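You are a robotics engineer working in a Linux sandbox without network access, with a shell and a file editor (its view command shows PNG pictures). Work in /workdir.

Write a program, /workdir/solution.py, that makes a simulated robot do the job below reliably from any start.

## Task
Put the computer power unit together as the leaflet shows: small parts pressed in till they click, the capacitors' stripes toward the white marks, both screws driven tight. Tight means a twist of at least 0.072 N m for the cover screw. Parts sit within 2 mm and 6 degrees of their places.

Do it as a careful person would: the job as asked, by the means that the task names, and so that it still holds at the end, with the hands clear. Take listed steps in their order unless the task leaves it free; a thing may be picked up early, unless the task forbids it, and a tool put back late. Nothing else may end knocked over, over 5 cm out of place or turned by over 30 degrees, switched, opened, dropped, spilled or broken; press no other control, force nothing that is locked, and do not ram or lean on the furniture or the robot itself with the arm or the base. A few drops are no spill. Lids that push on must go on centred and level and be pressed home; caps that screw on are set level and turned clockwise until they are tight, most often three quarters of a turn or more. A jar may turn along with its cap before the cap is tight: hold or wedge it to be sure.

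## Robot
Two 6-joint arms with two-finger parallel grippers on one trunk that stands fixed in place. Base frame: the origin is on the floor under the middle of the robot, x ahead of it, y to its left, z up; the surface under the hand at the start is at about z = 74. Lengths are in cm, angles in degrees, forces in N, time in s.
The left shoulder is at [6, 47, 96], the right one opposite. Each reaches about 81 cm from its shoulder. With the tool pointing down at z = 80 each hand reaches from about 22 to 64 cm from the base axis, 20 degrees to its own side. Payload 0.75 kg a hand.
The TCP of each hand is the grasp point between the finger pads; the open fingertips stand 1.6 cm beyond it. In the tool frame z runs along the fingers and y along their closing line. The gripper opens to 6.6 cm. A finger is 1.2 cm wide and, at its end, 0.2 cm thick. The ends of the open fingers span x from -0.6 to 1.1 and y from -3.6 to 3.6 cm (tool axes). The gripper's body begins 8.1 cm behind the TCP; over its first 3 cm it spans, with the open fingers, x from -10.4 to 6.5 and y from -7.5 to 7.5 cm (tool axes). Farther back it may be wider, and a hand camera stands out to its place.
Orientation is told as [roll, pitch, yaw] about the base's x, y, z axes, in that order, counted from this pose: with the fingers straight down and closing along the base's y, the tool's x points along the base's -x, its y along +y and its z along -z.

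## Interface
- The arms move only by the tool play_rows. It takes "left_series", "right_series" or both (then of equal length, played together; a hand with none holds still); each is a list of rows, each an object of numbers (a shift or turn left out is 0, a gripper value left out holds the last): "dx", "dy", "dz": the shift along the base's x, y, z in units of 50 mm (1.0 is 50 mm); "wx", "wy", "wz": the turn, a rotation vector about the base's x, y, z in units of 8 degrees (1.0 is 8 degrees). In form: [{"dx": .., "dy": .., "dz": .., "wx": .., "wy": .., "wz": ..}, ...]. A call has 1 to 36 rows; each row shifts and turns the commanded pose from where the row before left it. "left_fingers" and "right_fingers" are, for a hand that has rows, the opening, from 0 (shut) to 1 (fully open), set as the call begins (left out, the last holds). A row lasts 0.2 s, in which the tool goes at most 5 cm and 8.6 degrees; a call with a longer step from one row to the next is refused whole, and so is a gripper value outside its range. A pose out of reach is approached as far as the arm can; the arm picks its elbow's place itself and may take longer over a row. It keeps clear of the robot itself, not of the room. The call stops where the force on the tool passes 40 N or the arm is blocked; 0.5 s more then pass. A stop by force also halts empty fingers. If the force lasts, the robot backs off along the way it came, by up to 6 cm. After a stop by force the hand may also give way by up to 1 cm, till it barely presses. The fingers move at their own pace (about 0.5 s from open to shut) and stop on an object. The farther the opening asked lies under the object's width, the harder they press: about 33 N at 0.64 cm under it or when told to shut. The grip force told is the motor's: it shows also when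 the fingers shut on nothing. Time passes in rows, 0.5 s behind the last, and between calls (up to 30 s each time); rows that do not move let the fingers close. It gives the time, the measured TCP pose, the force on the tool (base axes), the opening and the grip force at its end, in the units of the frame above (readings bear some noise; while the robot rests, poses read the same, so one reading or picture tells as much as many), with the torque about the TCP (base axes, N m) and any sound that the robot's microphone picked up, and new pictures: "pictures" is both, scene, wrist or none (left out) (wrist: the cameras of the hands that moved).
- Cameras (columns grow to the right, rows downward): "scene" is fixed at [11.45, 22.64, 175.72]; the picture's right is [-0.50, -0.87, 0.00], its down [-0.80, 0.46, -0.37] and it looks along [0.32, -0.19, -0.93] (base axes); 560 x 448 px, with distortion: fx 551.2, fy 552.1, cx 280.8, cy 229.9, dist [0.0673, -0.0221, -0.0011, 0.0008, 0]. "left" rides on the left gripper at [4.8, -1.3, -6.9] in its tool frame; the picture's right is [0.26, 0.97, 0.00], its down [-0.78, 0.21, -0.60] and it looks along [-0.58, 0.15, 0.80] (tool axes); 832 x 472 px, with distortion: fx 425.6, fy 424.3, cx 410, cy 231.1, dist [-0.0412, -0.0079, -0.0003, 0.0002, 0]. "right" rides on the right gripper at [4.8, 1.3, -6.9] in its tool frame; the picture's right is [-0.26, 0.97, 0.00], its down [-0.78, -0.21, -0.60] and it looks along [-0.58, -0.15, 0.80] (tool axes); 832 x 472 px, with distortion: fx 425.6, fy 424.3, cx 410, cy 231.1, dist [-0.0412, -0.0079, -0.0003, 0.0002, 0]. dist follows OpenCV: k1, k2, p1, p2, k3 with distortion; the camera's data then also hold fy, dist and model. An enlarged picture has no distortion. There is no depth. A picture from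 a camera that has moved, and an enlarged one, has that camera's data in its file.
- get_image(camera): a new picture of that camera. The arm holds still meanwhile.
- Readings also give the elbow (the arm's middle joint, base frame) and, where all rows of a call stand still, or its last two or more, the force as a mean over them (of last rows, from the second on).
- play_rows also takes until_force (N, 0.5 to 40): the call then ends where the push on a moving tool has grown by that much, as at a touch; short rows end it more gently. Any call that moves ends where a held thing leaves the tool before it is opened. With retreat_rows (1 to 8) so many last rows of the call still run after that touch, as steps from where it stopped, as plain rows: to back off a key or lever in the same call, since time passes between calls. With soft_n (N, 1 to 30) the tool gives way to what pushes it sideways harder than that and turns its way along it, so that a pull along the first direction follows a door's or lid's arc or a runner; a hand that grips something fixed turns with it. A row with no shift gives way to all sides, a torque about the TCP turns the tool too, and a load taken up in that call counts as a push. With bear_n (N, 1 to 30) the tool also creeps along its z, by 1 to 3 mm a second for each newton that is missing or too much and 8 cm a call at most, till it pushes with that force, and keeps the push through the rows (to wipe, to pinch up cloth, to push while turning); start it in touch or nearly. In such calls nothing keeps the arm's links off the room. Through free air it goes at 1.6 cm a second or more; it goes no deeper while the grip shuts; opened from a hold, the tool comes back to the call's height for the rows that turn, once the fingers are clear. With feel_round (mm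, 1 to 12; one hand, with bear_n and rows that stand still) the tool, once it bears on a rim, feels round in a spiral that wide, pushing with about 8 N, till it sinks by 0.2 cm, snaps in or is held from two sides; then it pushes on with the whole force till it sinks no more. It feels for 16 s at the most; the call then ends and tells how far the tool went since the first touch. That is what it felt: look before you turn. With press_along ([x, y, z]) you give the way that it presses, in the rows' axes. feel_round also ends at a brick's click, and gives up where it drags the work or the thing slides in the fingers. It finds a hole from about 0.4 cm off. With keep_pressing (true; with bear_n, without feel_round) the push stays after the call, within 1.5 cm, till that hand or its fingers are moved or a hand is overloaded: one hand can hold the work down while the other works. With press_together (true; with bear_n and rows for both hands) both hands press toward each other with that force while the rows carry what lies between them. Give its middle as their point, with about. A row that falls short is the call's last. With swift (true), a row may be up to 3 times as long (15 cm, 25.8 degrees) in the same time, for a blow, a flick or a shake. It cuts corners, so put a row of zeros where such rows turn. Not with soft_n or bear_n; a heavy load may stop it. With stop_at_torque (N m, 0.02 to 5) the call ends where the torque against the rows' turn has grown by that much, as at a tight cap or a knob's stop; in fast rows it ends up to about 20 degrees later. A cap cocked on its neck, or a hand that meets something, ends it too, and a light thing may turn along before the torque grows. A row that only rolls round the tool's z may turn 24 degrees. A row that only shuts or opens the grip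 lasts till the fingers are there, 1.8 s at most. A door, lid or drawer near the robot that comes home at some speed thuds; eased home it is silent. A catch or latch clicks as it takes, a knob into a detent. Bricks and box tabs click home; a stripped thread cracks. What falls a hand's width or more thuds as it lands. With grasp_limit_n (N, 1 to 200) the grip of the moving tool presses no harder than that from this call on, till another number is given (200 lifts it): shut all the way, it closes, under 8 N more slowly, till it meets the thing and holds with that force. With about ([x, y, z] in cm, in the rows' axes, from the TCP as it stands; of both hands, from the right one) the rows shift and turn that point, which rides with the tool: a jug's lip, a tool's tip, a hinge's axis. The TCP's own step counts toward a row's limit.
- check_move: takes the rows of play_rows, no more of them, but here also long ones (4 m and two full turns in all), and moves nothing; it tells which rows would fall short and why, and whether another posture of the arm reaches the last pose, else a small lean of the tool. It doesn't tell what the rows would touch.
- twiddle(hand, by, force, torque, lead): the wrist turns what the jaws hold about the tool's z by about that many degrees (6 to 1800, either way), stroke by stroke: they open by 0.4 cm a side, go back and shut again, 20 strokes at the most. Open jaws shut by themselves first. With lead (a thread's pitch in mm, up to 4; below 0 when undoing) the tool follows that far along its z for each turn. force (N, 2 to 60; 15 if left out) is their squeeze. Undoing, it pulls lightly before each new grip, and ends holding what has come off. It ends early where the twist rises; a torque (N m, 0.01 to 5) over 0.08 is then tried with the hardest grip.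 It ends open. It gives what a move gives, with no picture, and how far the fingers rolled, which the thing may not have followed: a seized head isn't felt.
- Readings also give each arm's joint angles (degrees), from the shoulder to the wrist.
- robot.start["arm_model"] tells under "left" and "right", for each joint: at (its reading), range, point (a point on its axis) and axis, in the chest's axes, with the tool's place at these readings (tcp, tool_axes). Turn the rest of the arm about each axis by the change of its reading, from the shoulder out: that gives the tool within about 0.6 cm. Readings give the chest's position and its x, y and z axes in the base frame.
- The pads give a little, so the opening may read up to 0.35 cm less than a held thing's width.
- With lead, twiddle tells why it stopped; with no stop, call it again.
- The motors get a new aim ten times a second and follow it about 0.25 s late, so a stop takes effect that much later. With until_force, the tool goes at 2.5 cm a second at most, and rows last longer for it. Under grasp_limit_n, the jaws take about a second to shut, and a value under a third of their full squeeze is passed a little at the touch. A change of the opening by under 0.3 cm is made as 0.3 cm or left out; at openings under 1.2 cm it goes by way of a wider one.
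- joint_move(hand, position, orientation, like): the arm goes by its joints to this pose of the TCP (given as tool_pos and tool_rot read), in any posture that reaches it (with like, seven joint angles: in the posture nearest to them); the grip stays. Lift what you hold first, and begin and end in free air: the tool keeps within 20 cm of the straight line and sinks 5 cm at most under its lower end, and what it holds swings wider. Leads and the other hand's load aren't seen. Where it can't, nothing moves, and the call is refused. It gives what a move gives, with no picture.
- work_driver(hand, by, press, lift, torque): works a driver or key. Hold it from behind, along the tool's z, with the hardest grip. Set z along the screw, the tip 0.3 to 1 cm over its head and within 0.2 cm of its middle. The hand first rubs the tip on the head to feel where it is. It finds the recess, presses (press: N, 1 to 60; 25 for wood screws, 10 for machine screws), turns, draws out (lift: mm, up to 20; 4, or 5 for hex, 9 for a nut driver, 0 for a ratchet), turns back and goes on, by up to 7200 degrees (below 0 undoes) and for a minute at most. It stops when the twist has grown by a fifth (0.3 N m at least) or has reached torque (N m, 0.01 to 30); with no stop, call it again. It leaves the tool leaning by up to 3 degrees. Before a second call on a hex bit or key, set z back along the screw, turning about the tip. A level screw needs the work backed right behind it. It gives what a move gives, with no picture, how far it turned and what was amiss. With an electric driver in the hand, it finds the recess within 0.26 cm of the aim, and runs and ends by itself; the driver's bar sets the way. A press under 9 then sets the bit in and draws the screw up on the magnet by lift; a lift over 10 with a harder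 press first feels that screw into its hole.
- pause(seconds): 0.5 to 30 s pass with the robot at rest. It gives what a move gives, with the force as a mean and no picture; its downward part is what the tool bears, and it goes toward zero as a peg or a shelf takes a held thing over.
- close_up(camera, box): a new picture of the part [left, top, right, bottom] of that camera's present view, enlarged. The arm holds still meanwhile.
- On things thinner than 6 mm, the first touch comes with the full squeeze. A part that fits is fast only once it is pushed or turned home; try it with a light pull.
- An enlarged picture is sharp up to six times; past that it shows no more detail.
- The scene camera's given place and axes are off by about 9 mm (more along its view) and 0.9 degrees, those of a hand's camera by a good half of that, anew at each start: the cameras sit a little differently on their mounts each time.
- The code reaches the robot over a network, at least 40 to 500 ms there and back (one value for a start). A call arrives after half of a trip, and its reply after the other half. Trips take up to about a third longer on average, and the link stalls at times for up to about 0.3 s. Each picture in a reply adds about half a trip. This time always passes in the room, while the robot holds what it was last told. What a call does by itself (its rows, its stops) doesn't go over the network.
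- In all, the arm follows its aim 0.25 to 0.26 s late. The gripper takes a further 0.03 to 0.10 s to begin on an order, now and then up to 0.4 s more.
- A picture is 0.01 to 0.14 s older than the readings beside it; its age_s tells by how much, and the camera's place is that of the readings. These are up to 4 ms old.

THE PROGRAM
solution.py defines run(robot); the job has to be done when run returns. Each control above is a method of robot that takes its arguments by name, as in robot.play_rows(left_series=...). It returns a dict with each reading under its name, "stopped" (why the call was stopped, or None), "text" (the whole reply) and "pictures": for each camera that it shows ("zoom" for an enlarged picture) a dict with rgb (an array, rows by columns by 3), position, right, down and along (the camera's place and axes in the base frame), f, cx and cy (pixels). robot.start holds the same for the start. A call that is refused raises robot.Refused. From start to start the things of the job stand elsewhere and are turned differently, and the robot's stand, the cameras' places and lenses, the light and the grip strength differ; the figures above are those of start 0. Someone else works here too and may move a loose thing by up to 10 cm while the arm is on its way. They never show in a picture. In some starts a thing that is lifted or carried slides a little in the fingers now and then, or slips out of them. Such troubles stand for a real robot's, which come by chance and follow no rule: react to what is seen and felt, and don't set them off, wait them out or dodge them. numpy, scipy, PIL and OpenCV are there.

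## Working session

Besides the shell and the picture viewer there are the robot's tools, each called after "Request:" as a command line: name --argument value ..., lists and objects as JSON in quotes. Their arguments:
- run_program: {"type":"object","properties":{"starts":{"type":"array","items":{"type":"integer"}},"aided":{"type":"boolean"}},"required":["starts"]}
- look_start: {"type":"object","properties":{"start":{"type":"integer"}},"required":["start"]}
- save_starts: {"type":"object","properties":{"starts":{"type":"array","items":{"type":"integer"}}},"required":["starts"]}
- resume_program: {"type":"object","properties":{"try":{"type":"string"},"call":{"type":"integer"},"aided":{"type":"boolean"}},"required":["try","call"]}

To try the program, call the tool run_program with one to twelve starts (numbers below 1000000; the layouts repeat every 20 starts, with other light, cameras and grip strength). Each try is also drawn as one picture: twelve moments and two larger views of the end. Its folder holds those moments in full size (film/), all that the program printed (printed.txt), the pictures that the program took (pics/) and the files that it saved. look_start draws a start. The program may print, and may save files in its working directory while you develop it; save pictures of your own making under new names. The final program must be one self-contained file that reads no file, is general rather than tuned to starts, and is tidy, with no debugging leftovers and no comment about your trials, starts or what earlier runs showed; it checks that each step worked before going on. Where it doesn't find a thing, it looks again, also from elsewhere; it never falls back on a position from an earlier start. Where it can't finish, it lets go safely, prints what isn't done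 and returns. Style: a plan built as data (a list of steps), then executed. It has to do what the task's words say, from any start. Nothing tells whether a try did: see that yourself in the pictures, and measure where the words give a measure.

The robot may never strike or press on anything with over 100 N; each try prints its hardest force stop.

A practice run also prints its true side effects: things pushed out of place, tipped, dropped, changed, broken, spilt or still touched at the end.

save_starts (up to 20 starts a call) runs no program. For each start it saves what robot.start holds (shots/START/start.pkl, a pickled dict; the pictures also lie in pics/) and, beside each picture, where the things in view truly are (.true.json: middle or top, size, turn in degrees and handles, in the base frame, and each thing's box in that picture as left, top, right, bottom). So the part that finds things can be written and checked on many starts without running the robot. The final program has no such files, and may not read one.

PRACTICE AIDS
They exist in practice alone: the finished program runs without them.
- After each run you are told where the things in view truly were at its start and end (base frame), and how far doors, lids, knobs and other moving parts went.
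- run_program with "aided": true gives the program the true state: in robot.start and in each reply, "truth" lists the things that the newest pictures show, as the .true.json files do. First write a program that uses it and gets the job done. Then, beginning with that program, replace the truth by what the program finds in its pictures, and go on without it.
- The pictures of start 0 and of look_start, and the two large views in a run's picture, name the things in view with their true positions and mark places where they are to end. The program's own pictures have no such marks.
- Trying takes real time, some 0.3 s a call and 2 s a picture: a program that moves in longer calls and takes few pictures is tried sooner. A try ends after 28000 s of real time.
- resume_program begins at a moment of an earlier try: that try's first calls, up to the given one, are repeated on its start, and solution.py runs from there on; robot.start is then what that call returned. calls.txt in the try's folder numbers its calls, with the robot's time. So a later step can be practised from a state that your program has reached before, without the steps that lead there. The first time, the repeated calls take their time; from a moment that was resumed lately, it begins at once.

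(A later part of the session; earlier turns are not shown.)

```bash
cd /workdir && cat src/i_grasp.py src/l_screws.py
```

```text
# ---------------------------------------------------------------- choosing grasps

# The fingers close on point along one of the axes, or turned from it by one of the skews about the way up.
# Their tips go one of the depths past it, with the pads off centre by one of the slides, and they lean
# about the closing line by up to lean. They need a span between them, and end up a width apart.
# A bulky part blocks the camera's view unless the hand leans so that the camera looks down past it.
Grip = namedtuple('Grip', 'point axes width depths lean slides up skews bulky', defaults=((0.0,), Z, (0,), False))
Grasp = namedtuple('Grasp', 'tool point axis width span cost')
Move = namedtuple('Move', 'arm grasp target final')

BESIDE_STRIPE = [turn(angle * Z) @ Y for angle in (0, -15, 15, -30, 30, -45, 45)]
GRIPS = {
    'board': [Grip((-0.09, -0.64, 2.9), [X], 2.92, (0.7,), 45)],
    'fuse': [Grip((0, 0, 0), [turn(angle * Y) @ X for angle in (0, -10, 10, -20, 20)], 0.62, (0.45, 0.2), 30)],
    'choke': [Grip((0, 0, 1.95), [X], 2.66, (0.5, 0.25, 0.1), 45), Grip((0, 0, 2.75), [Y], 1.1, (1.05, 0.75, 0.5), 30)],
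    'card': [Grip((0, 0, 3.7), [X], 0.52, (0.7, 0.14), 45)],
    'capacitor': [Grip((0, 0, 3.0), BESIDE_STRIPE, 2.14, (0.6, 0.35), 45)],
    'fan': [Grip((0, 0, 7.5), [Y], 2.52, (0.5, 0.25), 45)],
    'cover': [Grip((0, 0, 8.7), [X], 4.25, (0.65, 0.45), 37.5, bulky=True)],
    'screw': [Grip((0, 0, 1.33), [X], 0.9, (0.3, 0.2), 0, (0.0, -0.3, 0.3))],
}
PAD_MIDDLE, FINGER_END, LEAST_PLAY = 0.3, 1.6, 0.35
FINGERTIP = np.array([PAD_MIDDLE, 0, FINGER_END])
STEEPEST_LEAN, RESTAGING, CRAMPED = 60, 2.5, 5.0
COVER_SEAT = (0, 0, 0.73)


def is_upright(place):
    return place[2, 2] > 0.9


def grips_on(kind, place, rough):
    """The grips on a part. One that lies can also be taken across and along, or roughly so."""
    grips, mesh, up = GRIPS[kind], MESHES[kind], place[2, :3]
    if is_upright(place):
        return grips
    across, along = unit(np.cross(up, Z)), unit(Z - up * up[2])
    points = surface_points(mesh, 2000)[0]
    near = points[np.abs(points[:, 2] - grips[0].point[2]) < 0.8]
    top = grips[0]._replace(axes=[across], width=np.ptp(near @ across), lean=STEEPEST_LEAN, up=up)
    ends = top._replace(point=mesh.middle, axes=[along], width=np.ptp(mesh.points @ along))
    if not rough:
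        return [*grips, top, ends]
    spots = [top.point] + [(0, 0, 2.0), (0, 0, 0.9)] * (kind == 'capacitor')
    rolled = [turn(angle * along) @ across for angle in range(-21, 22, 7)]
    return [*(top._replace(point=spot, axes=rolled, depths=(0.35, 0.2, 0.05), skews=range(-40, 41, 8)) for spot in spots),
            ends._replace(depths=(0.1, -0.05, -0.2), slides=(-0.3, 0.0, 0.3))]


def grasps_of(kind, place, rough=False):
    """Poses of the tool in a part's own axes."""
    grasps = []
    for grip in grips_on(kind, place, rough):
        leans = np.arange(-grip.lean, grip.lean + 1, 7.5)
        for axis, lean, sign, skew in itertools.product(grip.axes, leans, (1, -1), grip.skews):
            side, along = sign * axis, turn(lean * axis) @ unit(axis * (axis @ grip.up) - grip.up)
            rotation = turn(skew * grip.up) @ np.c_[np.cross(side, along), side, along]
            span = grip.width + MESHES[kind].radius * abs(skew) / 72
            for (rank, depth), slide in itertools.product(enumerate(grip.depths), grip.slides):
                tool = pose(grip.point - rotation @ (FINGERTIP + (slide, 0, -depth)), rotation)
                cost = 0.3 * rank + abs(slide) + (skew / 20)**2 + 16 * grip.bulky * max(-rotation[2, 0], 0)
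                grasps.append(Grasp(tool, np.array(grip.point), side, grip.width, span, cost))
    return grasps


def grasp_costs(arm, terrain, places, grasps, lift):
    """How awkward each grasp is for a part at each of these places; infinite where it cannot be."""
    tools = places[:, None] @ np.array([grasp.tool for grasp in grasps])
    leans = np.degrees(np.arccos(np.clip(-tools[..., 2, 2], -1, 1)))
    cost = (leans / 45)**4 + (leans / 60)**2 + (tools[..., 2, 1] / 0.4)**2
    cost[(leans > STEEPEST_LEAN + 5) | (np.abs(tools[..., 2, 1]) > 0.4)] = np.inf
    for tool in arm.failed_poses:
        cost[(np.abs(tools - tool)[..., :3].max((-1, -2)) < 0.1) & (np.abs(tools - tool)[..., 3].max(-1) < 1.5)] += 3
    spans = np.array([grasp.span for grasp in grasps]) + np.zeros(cost.shape)
    for span in np.unique(spans):
        rows, columns = np.nonzero(np.isfinite(cost) & (spans == span))
        for first in range(0, len(rows), 2000):
            mine = rows[first:first + 2000], columns[first:first + 2000]
            cost[mine] += stance_costs(arm, terrain, tools[mine], min(span + 2 * LEAST_PLAY, FULL_OPENING), lift)
    return cost


def stance_costs(arm, terrain, tools, opening, lift):
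    """How awkward and how cramped each of a stack of tool poses is, to be held and to be lifted from."""
    joints = arm.joints_for(tools)
    cost = 0.5 * (strain(joints) + strain(arm.joints_for(tools + lift * np.outer(np.r_[Z, 0], (0, 0, 0, 1)))))
    outline = hand_outline(opening)
    fine = np.flatnonzero(np.isfinite(cost))
    cost[fine[terrain.forearm_clearance(arm, joints[fine]) < 0]] = np.inf
    cramped = np.flatnonzero(np.isfinite(cost))
    for extra, penalty in ((2, 0.3), (1, 1.0), (0, 4.0), (-1, np.inf)):
        raised = outline - np.outer(outline[:, 3] == 0, (0, 0, 0.8 * (MARGINS[max(extra, 0)] - MARGINS[0]), 0))
        cramped = cramped[terrain.clearance(tools[cramped], raised, extra) < 0]
        cost[cramped] += penalty
    return cost


def steady_rests(kind, place):
    """The ways in which a part stays as it is set down: as it lies at a place, or stood up."""
    return [lying(kind, place[:3, :3])] * (not is_upright(place)) + [rest for rest in LOOSE[kind][1] if is_upright(rest)]


def staging_places(kind, terrain, rests):
    """Poses in which a part can be set down on free stretches of the bench."""
    free = cv2.distanceTransform(np.uint8(np.abs(terrain.heights) < 0.05), cv2.DIST_L2, 3) * terrain.CELL
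    free, places = np.minimum(cv2.blur(free, (5, 5)), 4.5), []
    points = surface_points(MESHES[kind], 60)[0]
    while True:
        _, room, _, (column, row) = cv2.minMaxLoc(free)
        if room < 1.8:
            return np.array(places).reshape(-1, 4, 4)
        cv2.circle(free, (column, row), 55, 0, -1)
        spot = (*(terrain.CORNER + terrain.CELL * np.array([row, column])), 0)
        for place in [pose(spot, turn(yaw * Z)) @ rest for rest in rests for yaw in range(0, 360, 20)]:
            outline = carry(place, points)
            if terrain.grown[(2, *terrain.cells(outline))].max() < 0.8 * MARGINS[2] + 0.05:
                places += [place] * int(kind != 'cover' or past_edge(outline).max() < 0)


def costs_for_both(scene, places, grasps, lift=3.0, **changes):
    """The costs of grasps for the left arm and, in further columns, for the right one."""
    return np.hstack([grasp_costs(arm, scene.terrain(arm, **changes), places, grasps, lift) for arm in scene.arms.values()])


def roomy_opening(grasp):
    """How far the fingers open for a grasp where nothing is in their way."""
    return min(1.3 * grasp.span + 1.3, FULL_OPENING)


def cheapest_move(scene, here, grasps, targets, ways, finals):
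    """The cheapest of some ways, by target and grasp, that keeps the arm off the robot's body; None if there is none."""
    for _ in range(150):
        row, column = np.unravel_index(np.argmin(ways), ways.shape)
        arm, grasp = list(scene.arms.values())[column // len(grasps)], grasps[column % len(grasps)]
        if np.isinf(ways[row, column]):
            break
        if abs(arm.opening - roomy_opening(grasp)) > 0.3:
            arm.set_opening(roomy_opening(grasp))
        if not arm.may_reach(arm.joints_for(here @ grasp.tool)):
            ways[:, column] = np.inf
        elif not arm.may_reach(arm.joints_for(targets[row] @ grasp.tool)):
            ways[row, column] = np.inf
        else:
            return Move(arm, grasp, targets[row], row < finals)
    return None


def plan_move(scene, name, goals, lift):
    """The first move on the cheapest way of a part to one of its goals, set down in between where need be."""
    def onward(place):
        return 0 if is_upright(place) or kind in ('screw', 'card') else np.inf

    kind, here = kind_of(name), scene.pose_of(name)
    grasps = grasps_of(kind, here)
    taking = np.tile([grasp.cost for grasp in grasps], len(SIDES))
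    start = costs_for_both(scene, here[None], grasps)[0] + taking
    ends = costs_for_both(scene, goals, grasps, lift, without=[name], added=[(MESHES[kind], goals[0])])
    targets, ways = goals, start + ends + onward(here)
    if start.min() > CRAMPED and not is_upright(here):
        return None
    if ways.min() > start.min() + ends.min() + RESTAGING:
        places = staging_places(kind, scene.terrain(scene.arms['left'], [name]), steady_rests(kind, here))
        stops = costs_for_both(scene, places, grasps, without=[name])
        stops += 0.01 * np.linalg.norm(places[:, :3, 3] - here[:3, 3], axis=1)[:, None]
        again = stops + taking + RESTAGING
        rest = direct = (again + ends.min(0)).min(1) + [onward(place) for place in places]
        for _ in range(2):
            rest = np.minimum(direct, (again + (stops + rest[:, None]).min(0, initial=np.inf)).min(1))
        targets, ways = np.vstack([goals, places]), np.vstack([ways, start + stops + rest[:, None]])
    return cheapest_move(scene, here, grasps, targets, ways, len(goals))


def plan_fetch(scene, name):
    """The easiest way just to take a part up, if there is one."""
    here = scene.pose_of(name)
    grasps = grasps_of(kind_of(name), here) + grasps_of(kind_of(name), here, True)
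    ways = costs_for_both(scene, here[None], grasps) + np.tile([grasp.cost for grasp in grasps], len(SIDES))
    return cheapest_move(scene, here, grasps, [here], ways, 0)


def handiness(scene, name, places):
    """For each place, the cost of the easiest square grasp on a part there once the unit is shut."""
    shut = [(MESHES['cover'], scene.pose_of('case') @ pose(COVER_SEAT))]
    gone = [name, 'board', 'fan', 'cover']
    return np.array([costs_for_both(scene, place[None], grasps_of(kind_of(name), place), without=gone, added=shut).min()
                     for place in places])
# ---------------------------------------------------------------- screws
# The fingertips run a screw down, which takes many turns; the driver then tightens it. Both work
# in clockwise strokes about the screw's axis, with the hand leaning where the screw is far away.

HEADINGS = np.arange(0, 360, 5)
SPINS = np.array([pose(rotation=turn(angle * Z)) for angle in HEADINGS])
COVER_TOP, SHANK, HEAD_TOP, PITCH, FREE_RUN = 7.76, 1.18, 1.56, 0.07, 2300
TUBE_MOUTH, HANDLE_HEIGHT, HANDLE_WIDTH, DRIVER_LEAN = 7.54, 16.3, 3.3, 55
DRIVING_FORCE, TIGHT_TWIST = 10, 0.25
Stroke = namedtuple('Stroke', 'cost first span')


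def about(centre, angle, hold):
    """The tool pose that a hold has on an upright axis through centre, at a heading."""
    return pose(centre, turn(angle * Z)) @ hold


def heading_costs(arm, terrain, centre, hold, opening, lift=1.0):
    """How awkward a hold is at each of the headings. A joint that whirls, or an arm at full stretch, is hard to steer."""
    tools = pose(centre) @ SPINS @ hold
    joints, cost = arm.joints_for(tools), stance_costs(arm, terrain, tools, opening, lift)
    with np.errstate(invalid='ignore'):
        jump, stretch = np.abs(joints - np.roll(joints, 1, 0)).max(1), joints[:, 2] - UPPER_ARM_BEND
        return np.where(jump < 20, cost + (jump / 12)**2 + (np.maximum(22 - stretch, 0) / 2.5)**2, np.inf)


def best_stroke(costs, spans, haste):
    """The stroke that best weighs an easy way and an easy start against a long span."""
    strokes = []
    for span in spans:
        total = np.mean([np.roll(costs, k) for k in range(span // 5 + 1)], 0) + 1.5 * costs + haste / span
        strokes.append(Stroke(total.min(), HEADINGS[np.argmin(total)], span))
    return min(strokes)


def swing(arm, centre, hold, start, end, point=None, force=0.0):
    """Turn a hold about an upright axis from one heading to another, bearing down with a point of the hand if told."""
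    angles = np.linspace(start, end, int(abs(end - start) / 6) + 2)[1:]
    path = arm.joints_for(np.array([about(centre, angle, hold) for angle in angles]))
    return arm.follow(path, force > 0, np.array([bearing(arm, point, -force * Z, joints) for joints in path]) if force else None)


def hole_of(scene, name):
    """The cover's hole that a screw stands in, in the cover's axes."""
    return np.sign(scene.beliefs[name].mean[0, 3] * SCREW_HOLE[0]) * np.array([*SCREW_HOLE, 0])


def reckon_screw(scene, name, turned):
    """Believe a screw to stand in its hole, as deep as that many degrees have taken it."""
    height = COVER_TOP - SHANK + max(FREE_RUN - turned, 0) / 360 * PITCH
    scene.put(name, 'cover', scene.pose_of('cover') @ pose(hole_of(scene, name) + height * Z), (0.03, 0.03, 0.05, 0.5, 0.5, 0.5))


def finger_hold(lean):
    """The tool pose for pinching a head on the z axis with the fingertips on z = 0, and the point that pinches."""
    rotation, pinch = tool_rotation(0, lean), FINGERTIP + lean / 70 * X
    rise = (0.5 - abs(lean) / 70) * abs(math.sin(math.radians(lean)))
    return pose(rise * Z - rotation @ pinch, rotation), pinch


def run_down(scene, name):
    """Turn a screw in with the fingertips till it is finger-tight; they slip on it from then on."""
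    def centre(height):
        return carry(scene.pose_of('cover'), hole_of(scene, name) + (COVER_TOP + height) * Z)

    def offer(arm, terrain, lean):
        stroke = best_stroke(heading_costs(arm, terrain, centre(0.5), finger_hold(lean)[0], 2.2), range(50, 171, 20), 300)
        return stroke.cost + (lean / 30)**2, stroke, arm, lean

    terrains = [(arm, scene.terrain(arm, [name])) for arm in scene.arms.values()]
    offers = [offer(arm, terrain, lean) for arm, terrain in terrains for lean in (0, 15, -15, 25, -25, 35, -35)]
    cost, (_, first, span), arm, lean = min(offers, key=lambda entry: entry[0])
    if np.isinf(cost):
        raise Trouble(f'no hand can turn the {name}')
    (hold, pinch), turned, misses = finger_hold(lean), 0.0, 0
    travel(scene, arm, about(centre(2.5), first, hold), 2.2)
    while turned < 1.15 * FREE_RUN:
        reckon_screw(scene, name, turned)
        scene.look(arm, scene.outline_of(name, 1.0), not turned)
        trim(arm, about(centre(0.3), first, hold), pinch, 0.08, 0.25)
        lower(arm, about(centre(-0.2), first, hold), pinch, 2)
        arm.set_opening(0.0, 4)
        gained = 0.0
        if 0.6 < arm.opening < 1.0:
            swing(arm, centre(-0.05), hold, first, first - span, pinch, 2.0)
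            gained = span + tip_error(arm, about(centre(0), first - span, hold), pinch)[5]
        arm.set_opening(2.2, 3)
        swing(arm, centre(0.6), hold, first - gained, first)
        turned, misses = turned + max(gained - 5, 0), 0 if gained > 20 else misses + 1
        if misses > 5:
            raise Trouble(f'the fingers get no grip on the {name}')
    reckon_screw(scene, name, turned)
    scene.loosen(name, spread_of(0, 0, 0.25, 0, 0, 0))
    scene.look(arm, scene.outline_of(name, 1.0), False)
    proud = scene.beliefs[name].mean[2, 3] - (COVER_TOP - SHANK)
    glide(arm, about(centre(3.0), first, hold))
    reckon_screw(scene, name, turned)
    if proud > 0.24:
        raise Trouble(f'the {name} has not gone down')
    return True


class Driver(Hold):
    """The screwdriver, held aslant in the right hand. The left hand's camera watches its tip."""

    def __init__(self, scene, angle):
        """Take the driver from its tube, at a heading that is a given one to within quarter turns, or at any."""
        arm, handle = scene.arms['right'], HANDLE_HEIGHT * Z
        scene.loosen('driver', spread_of(0.2, 0.2, 0.05, 1.5, 1.5, 0))
        if go_and_see(scene, [arm], carry(scene.pose_of('driver'), handle), 24, [Z - Y, Z - X]):
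            scene.look(arm, scene.outline_of('driver', 2.0), True, 'driver')
        hold, place = pose(handle, tool_rotation(0, DRIVER_LEAN)) @ pose(-0.2 * X), scene.pose_of('driver')
        costs = heading_costs(arm, scene.terrain(arm), place[:3, 3], hold, 5.0, TUBE_MOUTH + 4)
        if angle is not None:
            costs += (wrapped(4 * (HEADINGS - angle)) / 8)**2
        self.helper, self.taken_at = scene.arms['left'], HEADINGS[np.argmin(costs)]
        tool = about((0, 0, 0), self.taken_at - heading(place[:3, 0]), hold)
        super().__init__(scene, arm, 'driver', Grasp(tool, handle, tool[:3, 1], HANDLE_WIDTH, HANDLE_WIDTH, 0))
        if not self.pick():
            touch_down(arm, shifted(arm.tool(), -3.0 * Z), self.pinch)
            self.let_go('world')
            scene.put('driver', 'world', self.rest, HELD_READY['driver'][1])
            raise Trouble('the driver has slid in the fingers')

    def grips(self):
        return HANDLE_WIDTH - 1.2 < self.arm.opening < HANDLE_WIDTH + 0.25

    def tip(self):
        return self.in_hand()[:3, 3]

    def hold(self):
        """The tool pose that stands the driver upright on the origin."""
        up = self.in_hand()[:3, 2]
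        across = unit(Y - up * up[1])
        rotation = np.array([np.cross(across, up), across, up])
        return pose(-rotation @ self.tip(), rotation)

    def look(self, target, shift, wide=False):
        """Look at the tip and a target under it, allowing that the driver has shifted so much in the hand."""
        scene, arm = self.scene, self.arm
        arm.crept(arm.read, scene.robot.pause(seconds=0.5))
        if not self.grips():
            raise Trouble('the driver has slipped')
        scene.loosen('driver', self.doubt(self.in_hand(), shift) + spread_of(0.03, 0.03, 0.03, 0.1, 0.1, 0.1))
        around = np.vstack([target + corners(*[(-1.5, 1.5)] * 3), scene.pose_of('driver')[:3, 3] + 3 * Z])
        share, count = scene.look(self.helper, around, wide, 'driver', 1.0 if wide else 0.55).support('driver')
        if share < 0.45 and count > 10:
            raise Trouble('the driver has turned in the fingers')

    def watch(self, target):
        """Bring the helper's camera to see the tip over a target from two sides in turn."""
        scene, helper = self.scene, self.helper
        slants = [turn(angle * Z) @ X + rise * Z for angle in range(45, 200, 22) for rise in (0.7, 1.2)]
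        choices = sorted(((cost + penalty, tool) for distance, penalty in ((28, 0), (38, 0), (48, 6))
                          for cost, _, tool in viewpoints(scene, helper, target, distance, slants)), key=lambda choice: choice[0])
        ways = [unit((tool @ helper.mount)[:3, 3] - target) for _, tool in choices]
        pairs = [(choices[j][0] + choices[k][0] + 40 * max(ways[j] @ ways[k] - 0.8, 0), k, j)
                 for j, k in itertools.combinations_with_replacement(range(len(choices)), 2)]
        lengthwise = np.r_[0.4 * self.in_hand()[:3, 2], 0, 0, 0]
        scene.loosen('driver', spread_of(0.2, 0.2, 0.2, 0.5, 0.5, 0.1) + np.outer(lengthwise, lengthwise))
        for shift, k in zip((0.7, 0.0), min(pairs, default=())[1:]):
            carry_to(scene, helper, choices[k][1], FULL_OPENING)
            helper.unsettle(0.2)
            self.look(target, shift, True)

    def seat(self, head, angle):
        """Lower the tip into the recess of the head that head() locates, and press on it."""
        def goal(height):
            return about(head() + height * Z, angle, self.hold())

        for _ in range(6):
            for height in (0.35, 0.15):
                trim(self.arm, goal(height), self.tip(), 0.07, 0.2)
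                self.look(head(), 0.03)
            lower(self.arm, goal(-0.45), self.tip())
            self.look(head(), 0.1)
            miss = self.scene.pose_of('driver')[:3, 3] - head()
            if norm(miss[:2]) < 0.15 and -0.45 < miss[2] < 0.05:
                self.arm.follow([self.arm.joints] * 3, True, np.array([bearing(self.arm, self.tip(), -DRIVING_FORCE * Z)] * 3))
                self.look(head(), 0.3)
                return
            glide(self.arm, goal(0.8))
            self.look(head(), 0.15)
        raise Trouble('the driver does not find the recess')

    def twists(self, centre, first, span, force):
        """Turn clockwise in small steps, as far as the arm reaches; yields each heading and the twist read there."""
        hold = self.hold()
        for angle in range(first - 5, first - span - 1, -5):
            if not self.arm.joints_for(about(centre, angle, hold))[2] > UPPER_ARM_BEND + 8:
                return
            swing(self.arm, centre, hold, angle + 5, angle, self.tip(), force)
            yield angle, self.arm.reply['right_moment'][2]

    def stroke(self, head):
        """Drive a screw by one stroke; returns whether it came tight, and how far the hand turned.

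        The joints' friction shows in the twist, so the stroke is first made in free air.
        """
        scene, arm = self.scene, self.arm
        costs = heading_costs(arm, scene.terrain(arm), head() + 0.5 * Z, self.hold(), HANDLE_WIDTH)
        cost, first, span = best_stroke(costs, range(30, 131, 10), 400)
        if np.isinf(cost):
            raise Trouble('the driver does not reach the screw')
        travel(scene, arm, about(head() + 1.5 * Z, first, self.hold()))
        idle = dict(self.twists(head() + 1.5 * Z, first, span, 0.0))
        swing(arm, head() + 1.5 * Z, self.hold(), min(idle, default=first), first)
        self.watch(head())
        self.seat(head, first)
        park(scene, self.helper)
        tight, angle, before = False, first, 0.0
        for angle, twist in self.twists(head() - 0.3 * Z, first, first - min(idle, default=first), DRIVING_FORCE):
            twist -= max(idle[angle], np.median(list(idle.values())))
            tight, before = min(twist, before + 0.1) > TIGHT_TWIST, twist
            if tight:
                break
        swing(arm, head() - 0.3 * Z, self.hold(), angle, angle + 10, self.tip(), 3.0)
        self.draw_out(angle + 10)
        return tight, first - angle

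    def draw_out(self, angle):
        """Lift the bit out of the recess, turning it to and fro under a growing pull if it sticks."""
        arm, start = self.arm, self.scene.pose_of('driver')[:3, 3]
        for count in range(8):
            arm.ease()
            goal = about(start + (0.9 + 0.4 * count) * Z, angle - 4 * (count % 2), self.hold())
            arm.follow(straight(arm, arm.tool(), goal, 0.3), True)
            if self.scene.pose_of('driver')[2, 3] > start[2] + 0.6:
                glide(arm, shifted(arm.tool(), 1.2 * Z))
                return
        raise Trouble('the bit does not come out of the screw')

    def put_aside(self):
        """Stand the driver in its tube, turned as it was. If it has slipped out, it is looked for there."""
        scene, arm, stand = self.scene, self.arm, np.array([*DRIVER_STAND, 0])
        if self.has_lost():
            scene.put('driver', 'world', self.rest, HELD_READY['driver'][1])
            return

        def goal(height):
            return about(stand + height * Z, self.taken_at, self.hold())

        travel(scene, arm, goal(TUBE_MOUTH + 1.5))
        self.watch(stand + TUBE_MOUTH * Z)
        for _ in range(4):
            trim(arm, goal(TUBE_MOUTH + 0.6), self.tip(), 0.1)
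            lower(arm, goal(TUBE_MOUTH - 0.9), self.tip())
            self.look(stand + TUBE_MOUTH * Z, 0.1)
            miss = scene.pose_of('driver')[:3, 3] - stand
            if norm(miss[:2]) < 0.6 and miss[2] < TUBE_MOUTH - 0.4:
                break
            glide(arm, goal(TUBE_MOUTH + 1.0))
            self.look(stand + TUBE_MOUTH * Z, 0.3)
        else:
            raise Trouble('the driver does not find its tube')
        park(scene, self.helper)
        glide(arm, goal(0.7))
        lower(arm, goal(-0.1), self.tip())
        self.let_go('world')
        glide(arm, shifted(arm.tool(), 4.0 * Z))


def tighten(scene, name):
    """Drive a screw till its twist rises.

    The bit takes the cross only every quarter turn. Where a stroke is shorter than that, the driver
    is taken anew, so that the next stroke goes on where the last one ended.
    """
    angle = None

    def attempt(scene):
        nonlocal angle
        driver = scene.hold or Driver(scene, angle)
        for _ in range(4):
            tight, span = driver.stroke(lambda: carry(scene.pose_of(name), HEAD_TOP * Z))
            if tight or span < 100:
                break
        angle = driver.taken_at + span - 10
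        return tight

    persist(scene, attempt)
```

```bash
cd /workdir && cat src/j_moving.py src/m_plan.py
```

```text
# ---------------------------------------------------------------- moving

PARKED = pose((28, 48, 110), tool_rotation(0))


def for_side(tool, side):
    """A pose of the left hand in the base frame, mirrored where it is for the right one."""
    mirror = np.diag([1, SIDES[side], 1, 1])
    return mirror @ tool @ mirror


def swing_high(arm, tool):
    """Go to a pose in the base frame that lies high over the table, before anything is known."""
    raised = arm.kinematics.backward(shifted(arm.reading, max(0.0, 106 - arm.reading[2, 3]) * Z))
    raised = raised if np.isfinite(raised).all() else arm.joints - (0, 10, 0, 0, 0, 0)
    if not arm.follow([*arch(arm.joints, raised, 0), *arch(raised, arm.kinematics.backward(for_side(tool, arm.side)), 3)]):
        raise Trouble(f'the {arm.side} arm cannot move freely')


def carry_to(scene, arm, goal, opening=None):
    """Take a hand, and what it holds, to a pose by a way that is clear."""
    outline, hold = hand_outline(arm.opening), scene.hold
    if opening is not None:
        outline = np.vstack([outline, hand_outline(opening)[:2 * len(FINGER)]])
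    if hold and hold.arm is arm:
        mesh = MESHES[kind_of(hold.name)]
        points = carry(hold.in_hand(), surface_points(mesh, int(45 * mesh.radius))[0])
        outline = np.vstack([outline, np.c_[points, np.ones(len(points))]])
    path = way_to(arm, goal, scene.terrain(arm), outline)
    if path is None:
        raise Trouble(f'the {arm.side} hand finds no clear way')
    fingers = {} if opening is None else {arm.side + '_fingers': min(opening / FULL_OPENING, 1.0)}
    stretching = np.flatnonzero(np.diff([joints[2] < 50 for joints in path], prepend=arm.joints[2] < 50))
    for leg in np.split(path, stretching[:1]):
        if len(leg) and not arm.follow(list(leg), **fingers):
            raise Trouble(f'the {arm.side} hand was stopped on its way')


def park(scene, arm):
    if norm(gap(arm.reading, for_side(PARKED, arm.side))[:3]) > 8:
        carry_to(scene, arm, arm.ends()[0] @ for_side(PARKED, arm.side))


def travel(scene, arm, goal, opening=None):
    """Take a hand to a pose once the other hand has left the bench."""
    for other in scene.arms.values():
        if other is not arm:
            park(scene, other)
    carry_to(scene, arm, goal, opening)


def tip_error(arm, goal, point):
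    """The step that is left to the goal, for a point given in the tool's axes."""
    return gap(arm.tool() @ pose(point), goal @ pose(point))


def glide(arm, goal, pace=0.5):
    """Move the hand straight to a pose nearby; tells whether nothing stopped it."""
    return arm.follow(straight(arm, arm.tool(), goal, pace))


def inch(arm, step, point, shoulder, rows=1, **options):
    """Make a small step with the wrist, which is finest, and with the shoulder if told; the other joints stay stuck."""
    used, weights = [1, 3, 4, 5][not shoulder:], np.array([1, 1, 1 if shoulder else 0.1, 0.02, 0.02, 0.05])
    effect, change = lever(arm.tool()[:3, :3] @ point) @ arm.jacobian(), np.zeros(6)
    change[used] = np.linalg.lstsq(effect[:, used] * weights[:, None], step * weights, rcond=None)[0]
    return arm.follow([arm.joints + change * (k + 1) / rows for k in range(rows)], fine=True, **options)


def lower(arm, goal, point, rows=4):
    """Let a point of the hand down to a goal that it may touch something on the way to."""
    return inch(arm, tip_error(arm, goal, point), point, True, rows, touching=True)


def trim(arm, goal, point, tolerance, height=0.25):
    """Bring a point of the hand to its goal, within a tolerance sideways and another in height, or till it bears on something."""
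    for _ in range(10):
        error = tip_error(arm, goal, point)
        if norm(error[:2]) > 0.6 or abs(error[2]) > 1.5 or norm(error[3:]) > 2.0:
            free = glide(arm, goal)
        elif norm(error[:2]) > tolerance or abs(error[2]) > height:
            free = inch(arm, 0.85 * error, point, abs(error[2]) > height, 1 + int(abs(error[2]) / 0.3))
        else:
            break
        if not free:
            glide(arm, shifted(arm.tool(), 1.0 * Z))
            raise Trouble(f'the {arm.side} hand was stopped short of its goal')
        if arm.force[2] > 15:
            arm.play([arm.joints] * 2)
            break


def bearing(arm, point, push, joints=None):
    """The lead of the joints that makes a point of the hand push with a force."""
    effect = lever(arm.tool(joints)[:3, :3] @ point) @ arm.jacobian(joints)
    return np.degrees(push @ effect[:3]) / 100 / STIFFNESS


def touch_down(arm, goal, point):
    """Let a point of the hand straight down in short steps till it bears on something.

    A step that stalls is followed by a plain push. That is taken back in the end, since a snap
    is heard only while the arm is being driven. Tells whether the point got as low as a goal first.
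    """
    goal = shifted(arm.tool(), tip_error(arm, goal, point)[2] * Z)
    left, force = tip_error(arm, goal, point), 0.0
    while left[2] < -0.05 and force <= 5.0:
        step = np.r_[np.clip(left[:2], -0.1, 0.1), 0 if force else np.clip(left[2], -0.25, -0.15), 0, 0, 0]
        inch(arm, step, point, not force, touching=True, pushes=bearing(arm, point, -force * Z)[None])
        before, left = left, tip_error(arm, goal, point)
        force = 0.0 if left[2] - before[2] > 0.09 else force + 2.5
    arm.follow([arm.joints], True, bearing(arm, point, 3 * Z)[None])
    return left[2] > -0.15


def press(arm, point, most, aside=None):
    """Push down with a point of the hand, harder and harder, till a snap is heard.

    The wrist is kept from yielding, unless the push is to slant some way aside.
    The robot stops a push at 40 N, so the hardest ones are short.
    """
    start, lead, stiffening = arm.joints, arm.lead - arm.push, np.zeros(6)
    for force in (5, 10, 15, 20, 25, 30, 42, 54):
        if force > most or arm.clicked or norm(tip_error(arm, arm.tool(start), point)[:2]) > 0.55:
            break
        resting, push = start + lead, -force * Z if aside is None else min(force, 12) * aside - force * Z
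        pushing = resting + bearing(arm, point, push) + stiffening
        arm.play([pushing] * 3 if force <= 30 else [resting] * 3 + [pushing] * 2 + [resting])
        stiffening += (start - arm.joints) * (0, 0, 0, 1, 1, 0) * (force <= 30 and aside is None)
    arm.play([arm.joints + lead] * 2)
    arm.push = np.zeros(6)


# ---------------------------------------------------------------- looking round

OVERVIEWS = [pose((25, 20, 113), tool_rotation(-15, -10)), pose((30, 16, 112), tool_rotation(-5, -5))]
SURVEY_SPOTS = {'left': [(7, 30), (-8, 28), (10, 8), (-9, 6)], 'right': [(-9, -6), (10, -8), (9, -30), (-7, -22)]}
PARTS = ['board', 'cover', 'fan', 'capacitor 1', 'capacitor 2', 'choke', 'card', 'fuse', 'screw 1', 'screw 2']
VIEW_ROTATIONS = np.array([tool_rotation(yaw, lean, roll) for yaw in range(-180, 180, 20)
                           for lean in (-36, -24, -12, 0, 12, 24, 36) for roll in (-15, 0, 15)])
NUDGED = spread_of(0.06, 0.06, 0.03, 0.7, 0.7, 1.5)


def poses_with(point, target):
    """Tool poses of many rotations that bring a point of the hand to a target."""
    tools = np.tile(np.eye(4), (len(VIEW_ROTATIONS), 1, 1))
    tools[:, :3, :3], tools[:, :3, 3] = VIEW_ROTATIONS, target - VIEW_ROTATIONS @ point
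    return tools


def viewpoints(scene, arm, target, distance, slants):
    """For each slant, the handiest poses from which a hand's camera sees a point from about that way."""
    terrain, ray = scene.terrain(arm), unit(FINGERTIP - arm.mount[:3, 3])
    tools = poses_with(arm.mount[:3, 3] + distance * ray, target)
    joints = arm.joints_for(tools)
    cost = strain(joints) + 0.004 * np.abs(joints - arm.joints).sum(1)
    fine = np.flatnonzero(np.isfinite(cost))
    fine = fine[(terrain.clearance(tools[fine], hand_outline(FULL_OPENING), 3) > 0)
                & (terrain.forearm_clearance(arm, joints[fine]) > 0)]
    tools = tools[fine]
    cost = cost[fine] + 12 * ~scene.terrain(arm, ['driver']).in_sight((tools @ arm.mount)[:, :3, 3], target)
    choices = []
    for slant in slants:
        total = cost + (np.degrees(np.arccos(np.clip(-tools[:, :3, :3] @ ray @ unit(slant), -1, 1))) / 18)**2
        choices += [(total[k], arm, tools[k]) for k in np.argsort(total)[:4]]
    return choices


def go_and_see(scene, arms, target, distance, slants=(Z,)):
    """Bring the handiest of these hands to where it sees a point; returns that arm, or None."""
    choices = [choice for arm in arms for choice in viewpoints(scene, arm, np.asarray(target, float), distance, slants)]
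    for _, arm, tool in sorted(choices, key=lambda choice: choice[0]):
        if arm.may_reach(arm.joints_for(tool)):
            travel(scene, arm, tool, FULL_OPENING)
            return arm
    return None


def take_stock(scene, arm, fit):
    """Forget the loose parts that a wide view shows to be gone, and look in it for those that are missing."""
    if not scene.registered(fit):
        return
    for name in PARTS:
        share, count = fit.support(name)
        if count > 25 and share < 0.3 and scene.beliefs[name].parent == 'world':
            scene.forget(name)
    given_up = set()
    for name in PARTS:
        if name not in scene.beliefs and kind_of(name) not in given_up and not spot_part(scene, arm, fit.views[0], name):
            given_up.add(kind_of(name))


def look_down(scene, arms, spot, distance=27, slant=Z):
    arm = go_and_see(scene, arms, spot, distance, [slant])
    if arm:
        take_stock(scene, arm, scene.look(arm))
    return arm


def get_bearings(scene):
    """Calibrate each hand's camera high over the bench, find the bench with it, and look the bench over."""
    swing_high(scene.arms['right'], PARKED)
    for arm in scene.arms.values():
        for tool in OVERVIEWS:
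            swing_high(arm, tool)
            try:
                fit = scene.register(arm, scene.calibrate_camera(arm))
                break
            except Trouble:
                if tool is OVERVIEWS[-1]:
                    raise
        take_stock(scene, arm, fit)
        for spot in SURVEY_SPOTS[arm.side]:
            look_down(scene, [arm], (*spot, 0))
        park(scene, arm)


def top_of(scene, name):
    """The middle of a part's top, where it is or was last seen."""
    place, mesh = scene.pose_of(name) if name in scene.beliefs else scene.last_seen[name], MESHES[kind_of(name)]
    return np.r_[carry(place, mesh.middle)[:2], carry(place, mesh.points)[:, 2].max() - 0.3]


def look_where_lost(scene, name):
    """Look from two sides at the spot under which a part was last seen."""
    terrain, spot, views = scene.terrain(scene.arms['left']), top_of(scene, name), []
    spot[2] = min(terrain.heights[terrain.cells(spot)] + 1.0, spot[2])
    reach, side = max(4.5, 1.2 * MESHES[kind_of(name)].radius), Z
    for _ in range(2):
        arm = go_and_see(scene, scene.arms.values(), spot, 13 + 1.5 * reach, [side] if side is Z else [side + 0.7 * way for way in (X, -X, Y, -Y)])
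        if arm:
            fit = scene.look(arm, spot + corners(*[(-reach, reach)] * 2, [0]))
            views.append(fit.views[-1].pinned(scene.poses()))
            side = unit(views[-1].mount[:3, 3] - spot)
    spot_fallen(scene, views, terrain, name)


def find(scene, name):
    """Make sure from above that a part is where it was; if it or a tall part has gone, search the bench."""
    def lost():
        return sorted({name, *TALL_PARTS} - set(scene.beliefs))

    for missing in lost():
        if missing in scene.taken_from:
            look_where_lost(scene, missing)
    near = top_of(scene, name) if name in scene.beliefs or name in scene.last_seen else np.zeros(3)
    near[2] = near[2] * (name in scene.beliefs)
    arm = look_down(scene, scene.arms.values(), near)
    if arm and name in scene.beliefs and norm(top_of(scene, name) - near) < 1 and not is_big(kind_of(name)):
        with contextlib.suppress(Trouble):
            see_resting(scene, arm, name, False)
    grid = ((-10, -1, 8, 17), range(-42, 43, 12)) if name in scene.dropped else ((-10, 1, 12), range(-32, 33, 13))
    spots = [top_of(scene, other) * (1, 1, 0) for other in lost() if other != name and other in scene.last_seen]
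    spots += sorted(corners(*grid, [0]), key=lambda spot: norm(spot - near))
    for slant, spot in itertools.product((Z, Z + 0.5 * Y), spots):
        if not lost():
            return
        look_down(scene, scene.arms.values(), spot, 25, slant)
    if lost():
        raise Trouble(f'the {lost()[0]} is not to be found')


def see_resting(scene, arm, name, wide=True):
    """Look at a part that lies free, and make sure that it is still there."""
    scene.loosen(name, NUDGED)
    fit = scene.look(arm, scene.outline_of(name, 2.0), wide, name)
    if fit.support(name)[0] < 0.5:
        scene.lose_track(name)
        raise Trouble(f'the {name} is not where it was')
    return fit


def examine(scene, name):
    """Look at the marked face of a fan or capacitor, to tell which way round it is."""
    face = scene.pose_of(name)[:3, 1 if name == 'fan' else 2]
    slants = [Z] if abs(face[2]) > 0.7 else [Z + face, Z - face]
    for distance in (15, 19, 23):
        arm = go_and_see(scene, scene.arms.values(), top_of(scene, name), distance + MESHES[kind_of(name)].radius, slants)
        views = see_resting(scene, arm, name).views if arm else None
        place = facing_shown(scene, views[-1], name) if arm else None
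        if place is not None:
            scene.put(name, scene.beliefs[name].parent, place, (0.08, 0.08, 0.08, 2, 2, 2))
            scene.adopt(arm, scene.fit(arm, views).refine(5, 4))
            return
    raise Trouble(f'no picture shows which way round the {name} is')
# ---------------------------------------------------------------- the plan


def spun(position, count):
    """Seats at one position, turned in so many even steps."""
    return [pose(position, turn(360 * k / count * Z)) for k in range(count)]


SCREWS = ['screw 1', 'screw 2']
SCREW_SEATS = [seat for sign in (1, -1) for seat in spun((sign * SCREW_HOLE[0], sign * SCREW_HOLE[1], COVER_TOP - 0.72), 24)]
SCREW_FITTING = Fitting('cover', SCREW_SEATS, rim=0.78, inside=0.22, drop=0.2, slack=(0.55, 0.35))
BOARD_GATES = [(0, -0.5, 8.6), (0, -0.5, 6.2), (0, 0.45, 4.8), (0, 0.3, 2.5)]

PLAN = [
    ('look the bench over', get_bearings),
    ('have the screws within reach', persist, free_up, SCREWS),
    ('set the supply board on its pegs', persist, install, 'board',
     Fitting('case', spun(BOARD_SEAT, 1), rim=0.95, inside=0.5, gates=BOARD_GATES, force=15, slack=(0.4, 0.45))),
    ('press in the fuse', persist, install, 'fuse',
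     Fitting('board', spun((*FUSE_CLIPS, 1.07), 1), rim=0.65, inside=0.52, force=30, snaps=True)),
    ('press in the choke', persist, install, 'choke',
     Fitting('board', spun((*CHOKE_SOCKET, 0.08), 2), rim=0.55, inside=0.25, force=54, top=(0, 0, 3.31), snaps=True)),
    ('press in the control card', persist, install, 'card',
     Fitting('board', spun((*CARD_SLOT, 0.15), 1), rim=0.56, inside=0.36, force=42, top=(0, 0, 4.63), snaps=True)),
    ('press in the first capacitor', persist, install, 'capacitor 1',
     Fitting('board', spun((*RINGS[1], 0.08), 1), rim=0.42, inside=0.3, force=42, top=(0, 0, 4.0), snaps=True)),
    ('press in the second capacitor', persist, install, 'capacitor 2',
     Fitting('board', spun((*RINGS[0], 0.08), 1), rim=0.42, inside=0.3, force=42, top=(0, 0, 4.0), snaps=True)),
    ('slide in the fan', persist, install, 'fan',
     Fitting('case', spun((*FAN_SLOT, 0.25), 1), rim=4.8, inside=3.5, gates=[(0, 0.45, 8.7)], drop=1.6, force=20, top=(0, 0, 8.02),
             slack=(0.38, 0.8))),
    ('have the screws within reach still', persist, free_up, SCREWS),
    ('put on the cover', persist, install, 'cover',
     Fitting('case', spun(COVER_SEAT, 2), rim=0.8, inside=0.6, gates=[(0, 0, 8.3)], force=10, slack=(0.45, 0.45))),
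    ('set the first screw in its hole', persist, install, 'screw 1', SCREW_FITTING),
    ('run the first screw down', persist, run_down, 'screw 1'),
    ('set the second screw in its hole', persist, install, 'screw 2', SCREW_FITTING),
    ('run the second screw down', persist, run_down, 'screw 2'),
    ('drive the first screw tight', tighten, 'screw 1'),
    ('drive the second screw tight', tighten, 'screw 2'),
    ('put the driver back', persist, hands_empty),
]


def abandon_part(scene):
    if scene.hold:
        scene.hold.abandon()


def leave(scene):
    """Get the hands empty and clear of the work."""
    for step, *arguments in [(persist, hands_empty), (abandon_part,)] + [(park, arm) for arm in scene.arms.values()]:
        try:
            step(scene, *arguments)
        except Exception as trouble:
            print(f'Trouble in clearing the hands: {trouble}.')


def carry_out(scene, steps):
    for number, (title, step, *arguments) in enumerate(steps):
        try:
            step(scene, *arguments)
        except Exception as trouble:
            print(f'Could not {title}: {trouble}.')
            print('Not done:', '; '.join(step[0] for step in steps[number:]) + '.')
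            break
        print(f'Done: {title}.')
    leave(scene)


def run(robot):
    carry_out(Scene(robot), PLAN)
```

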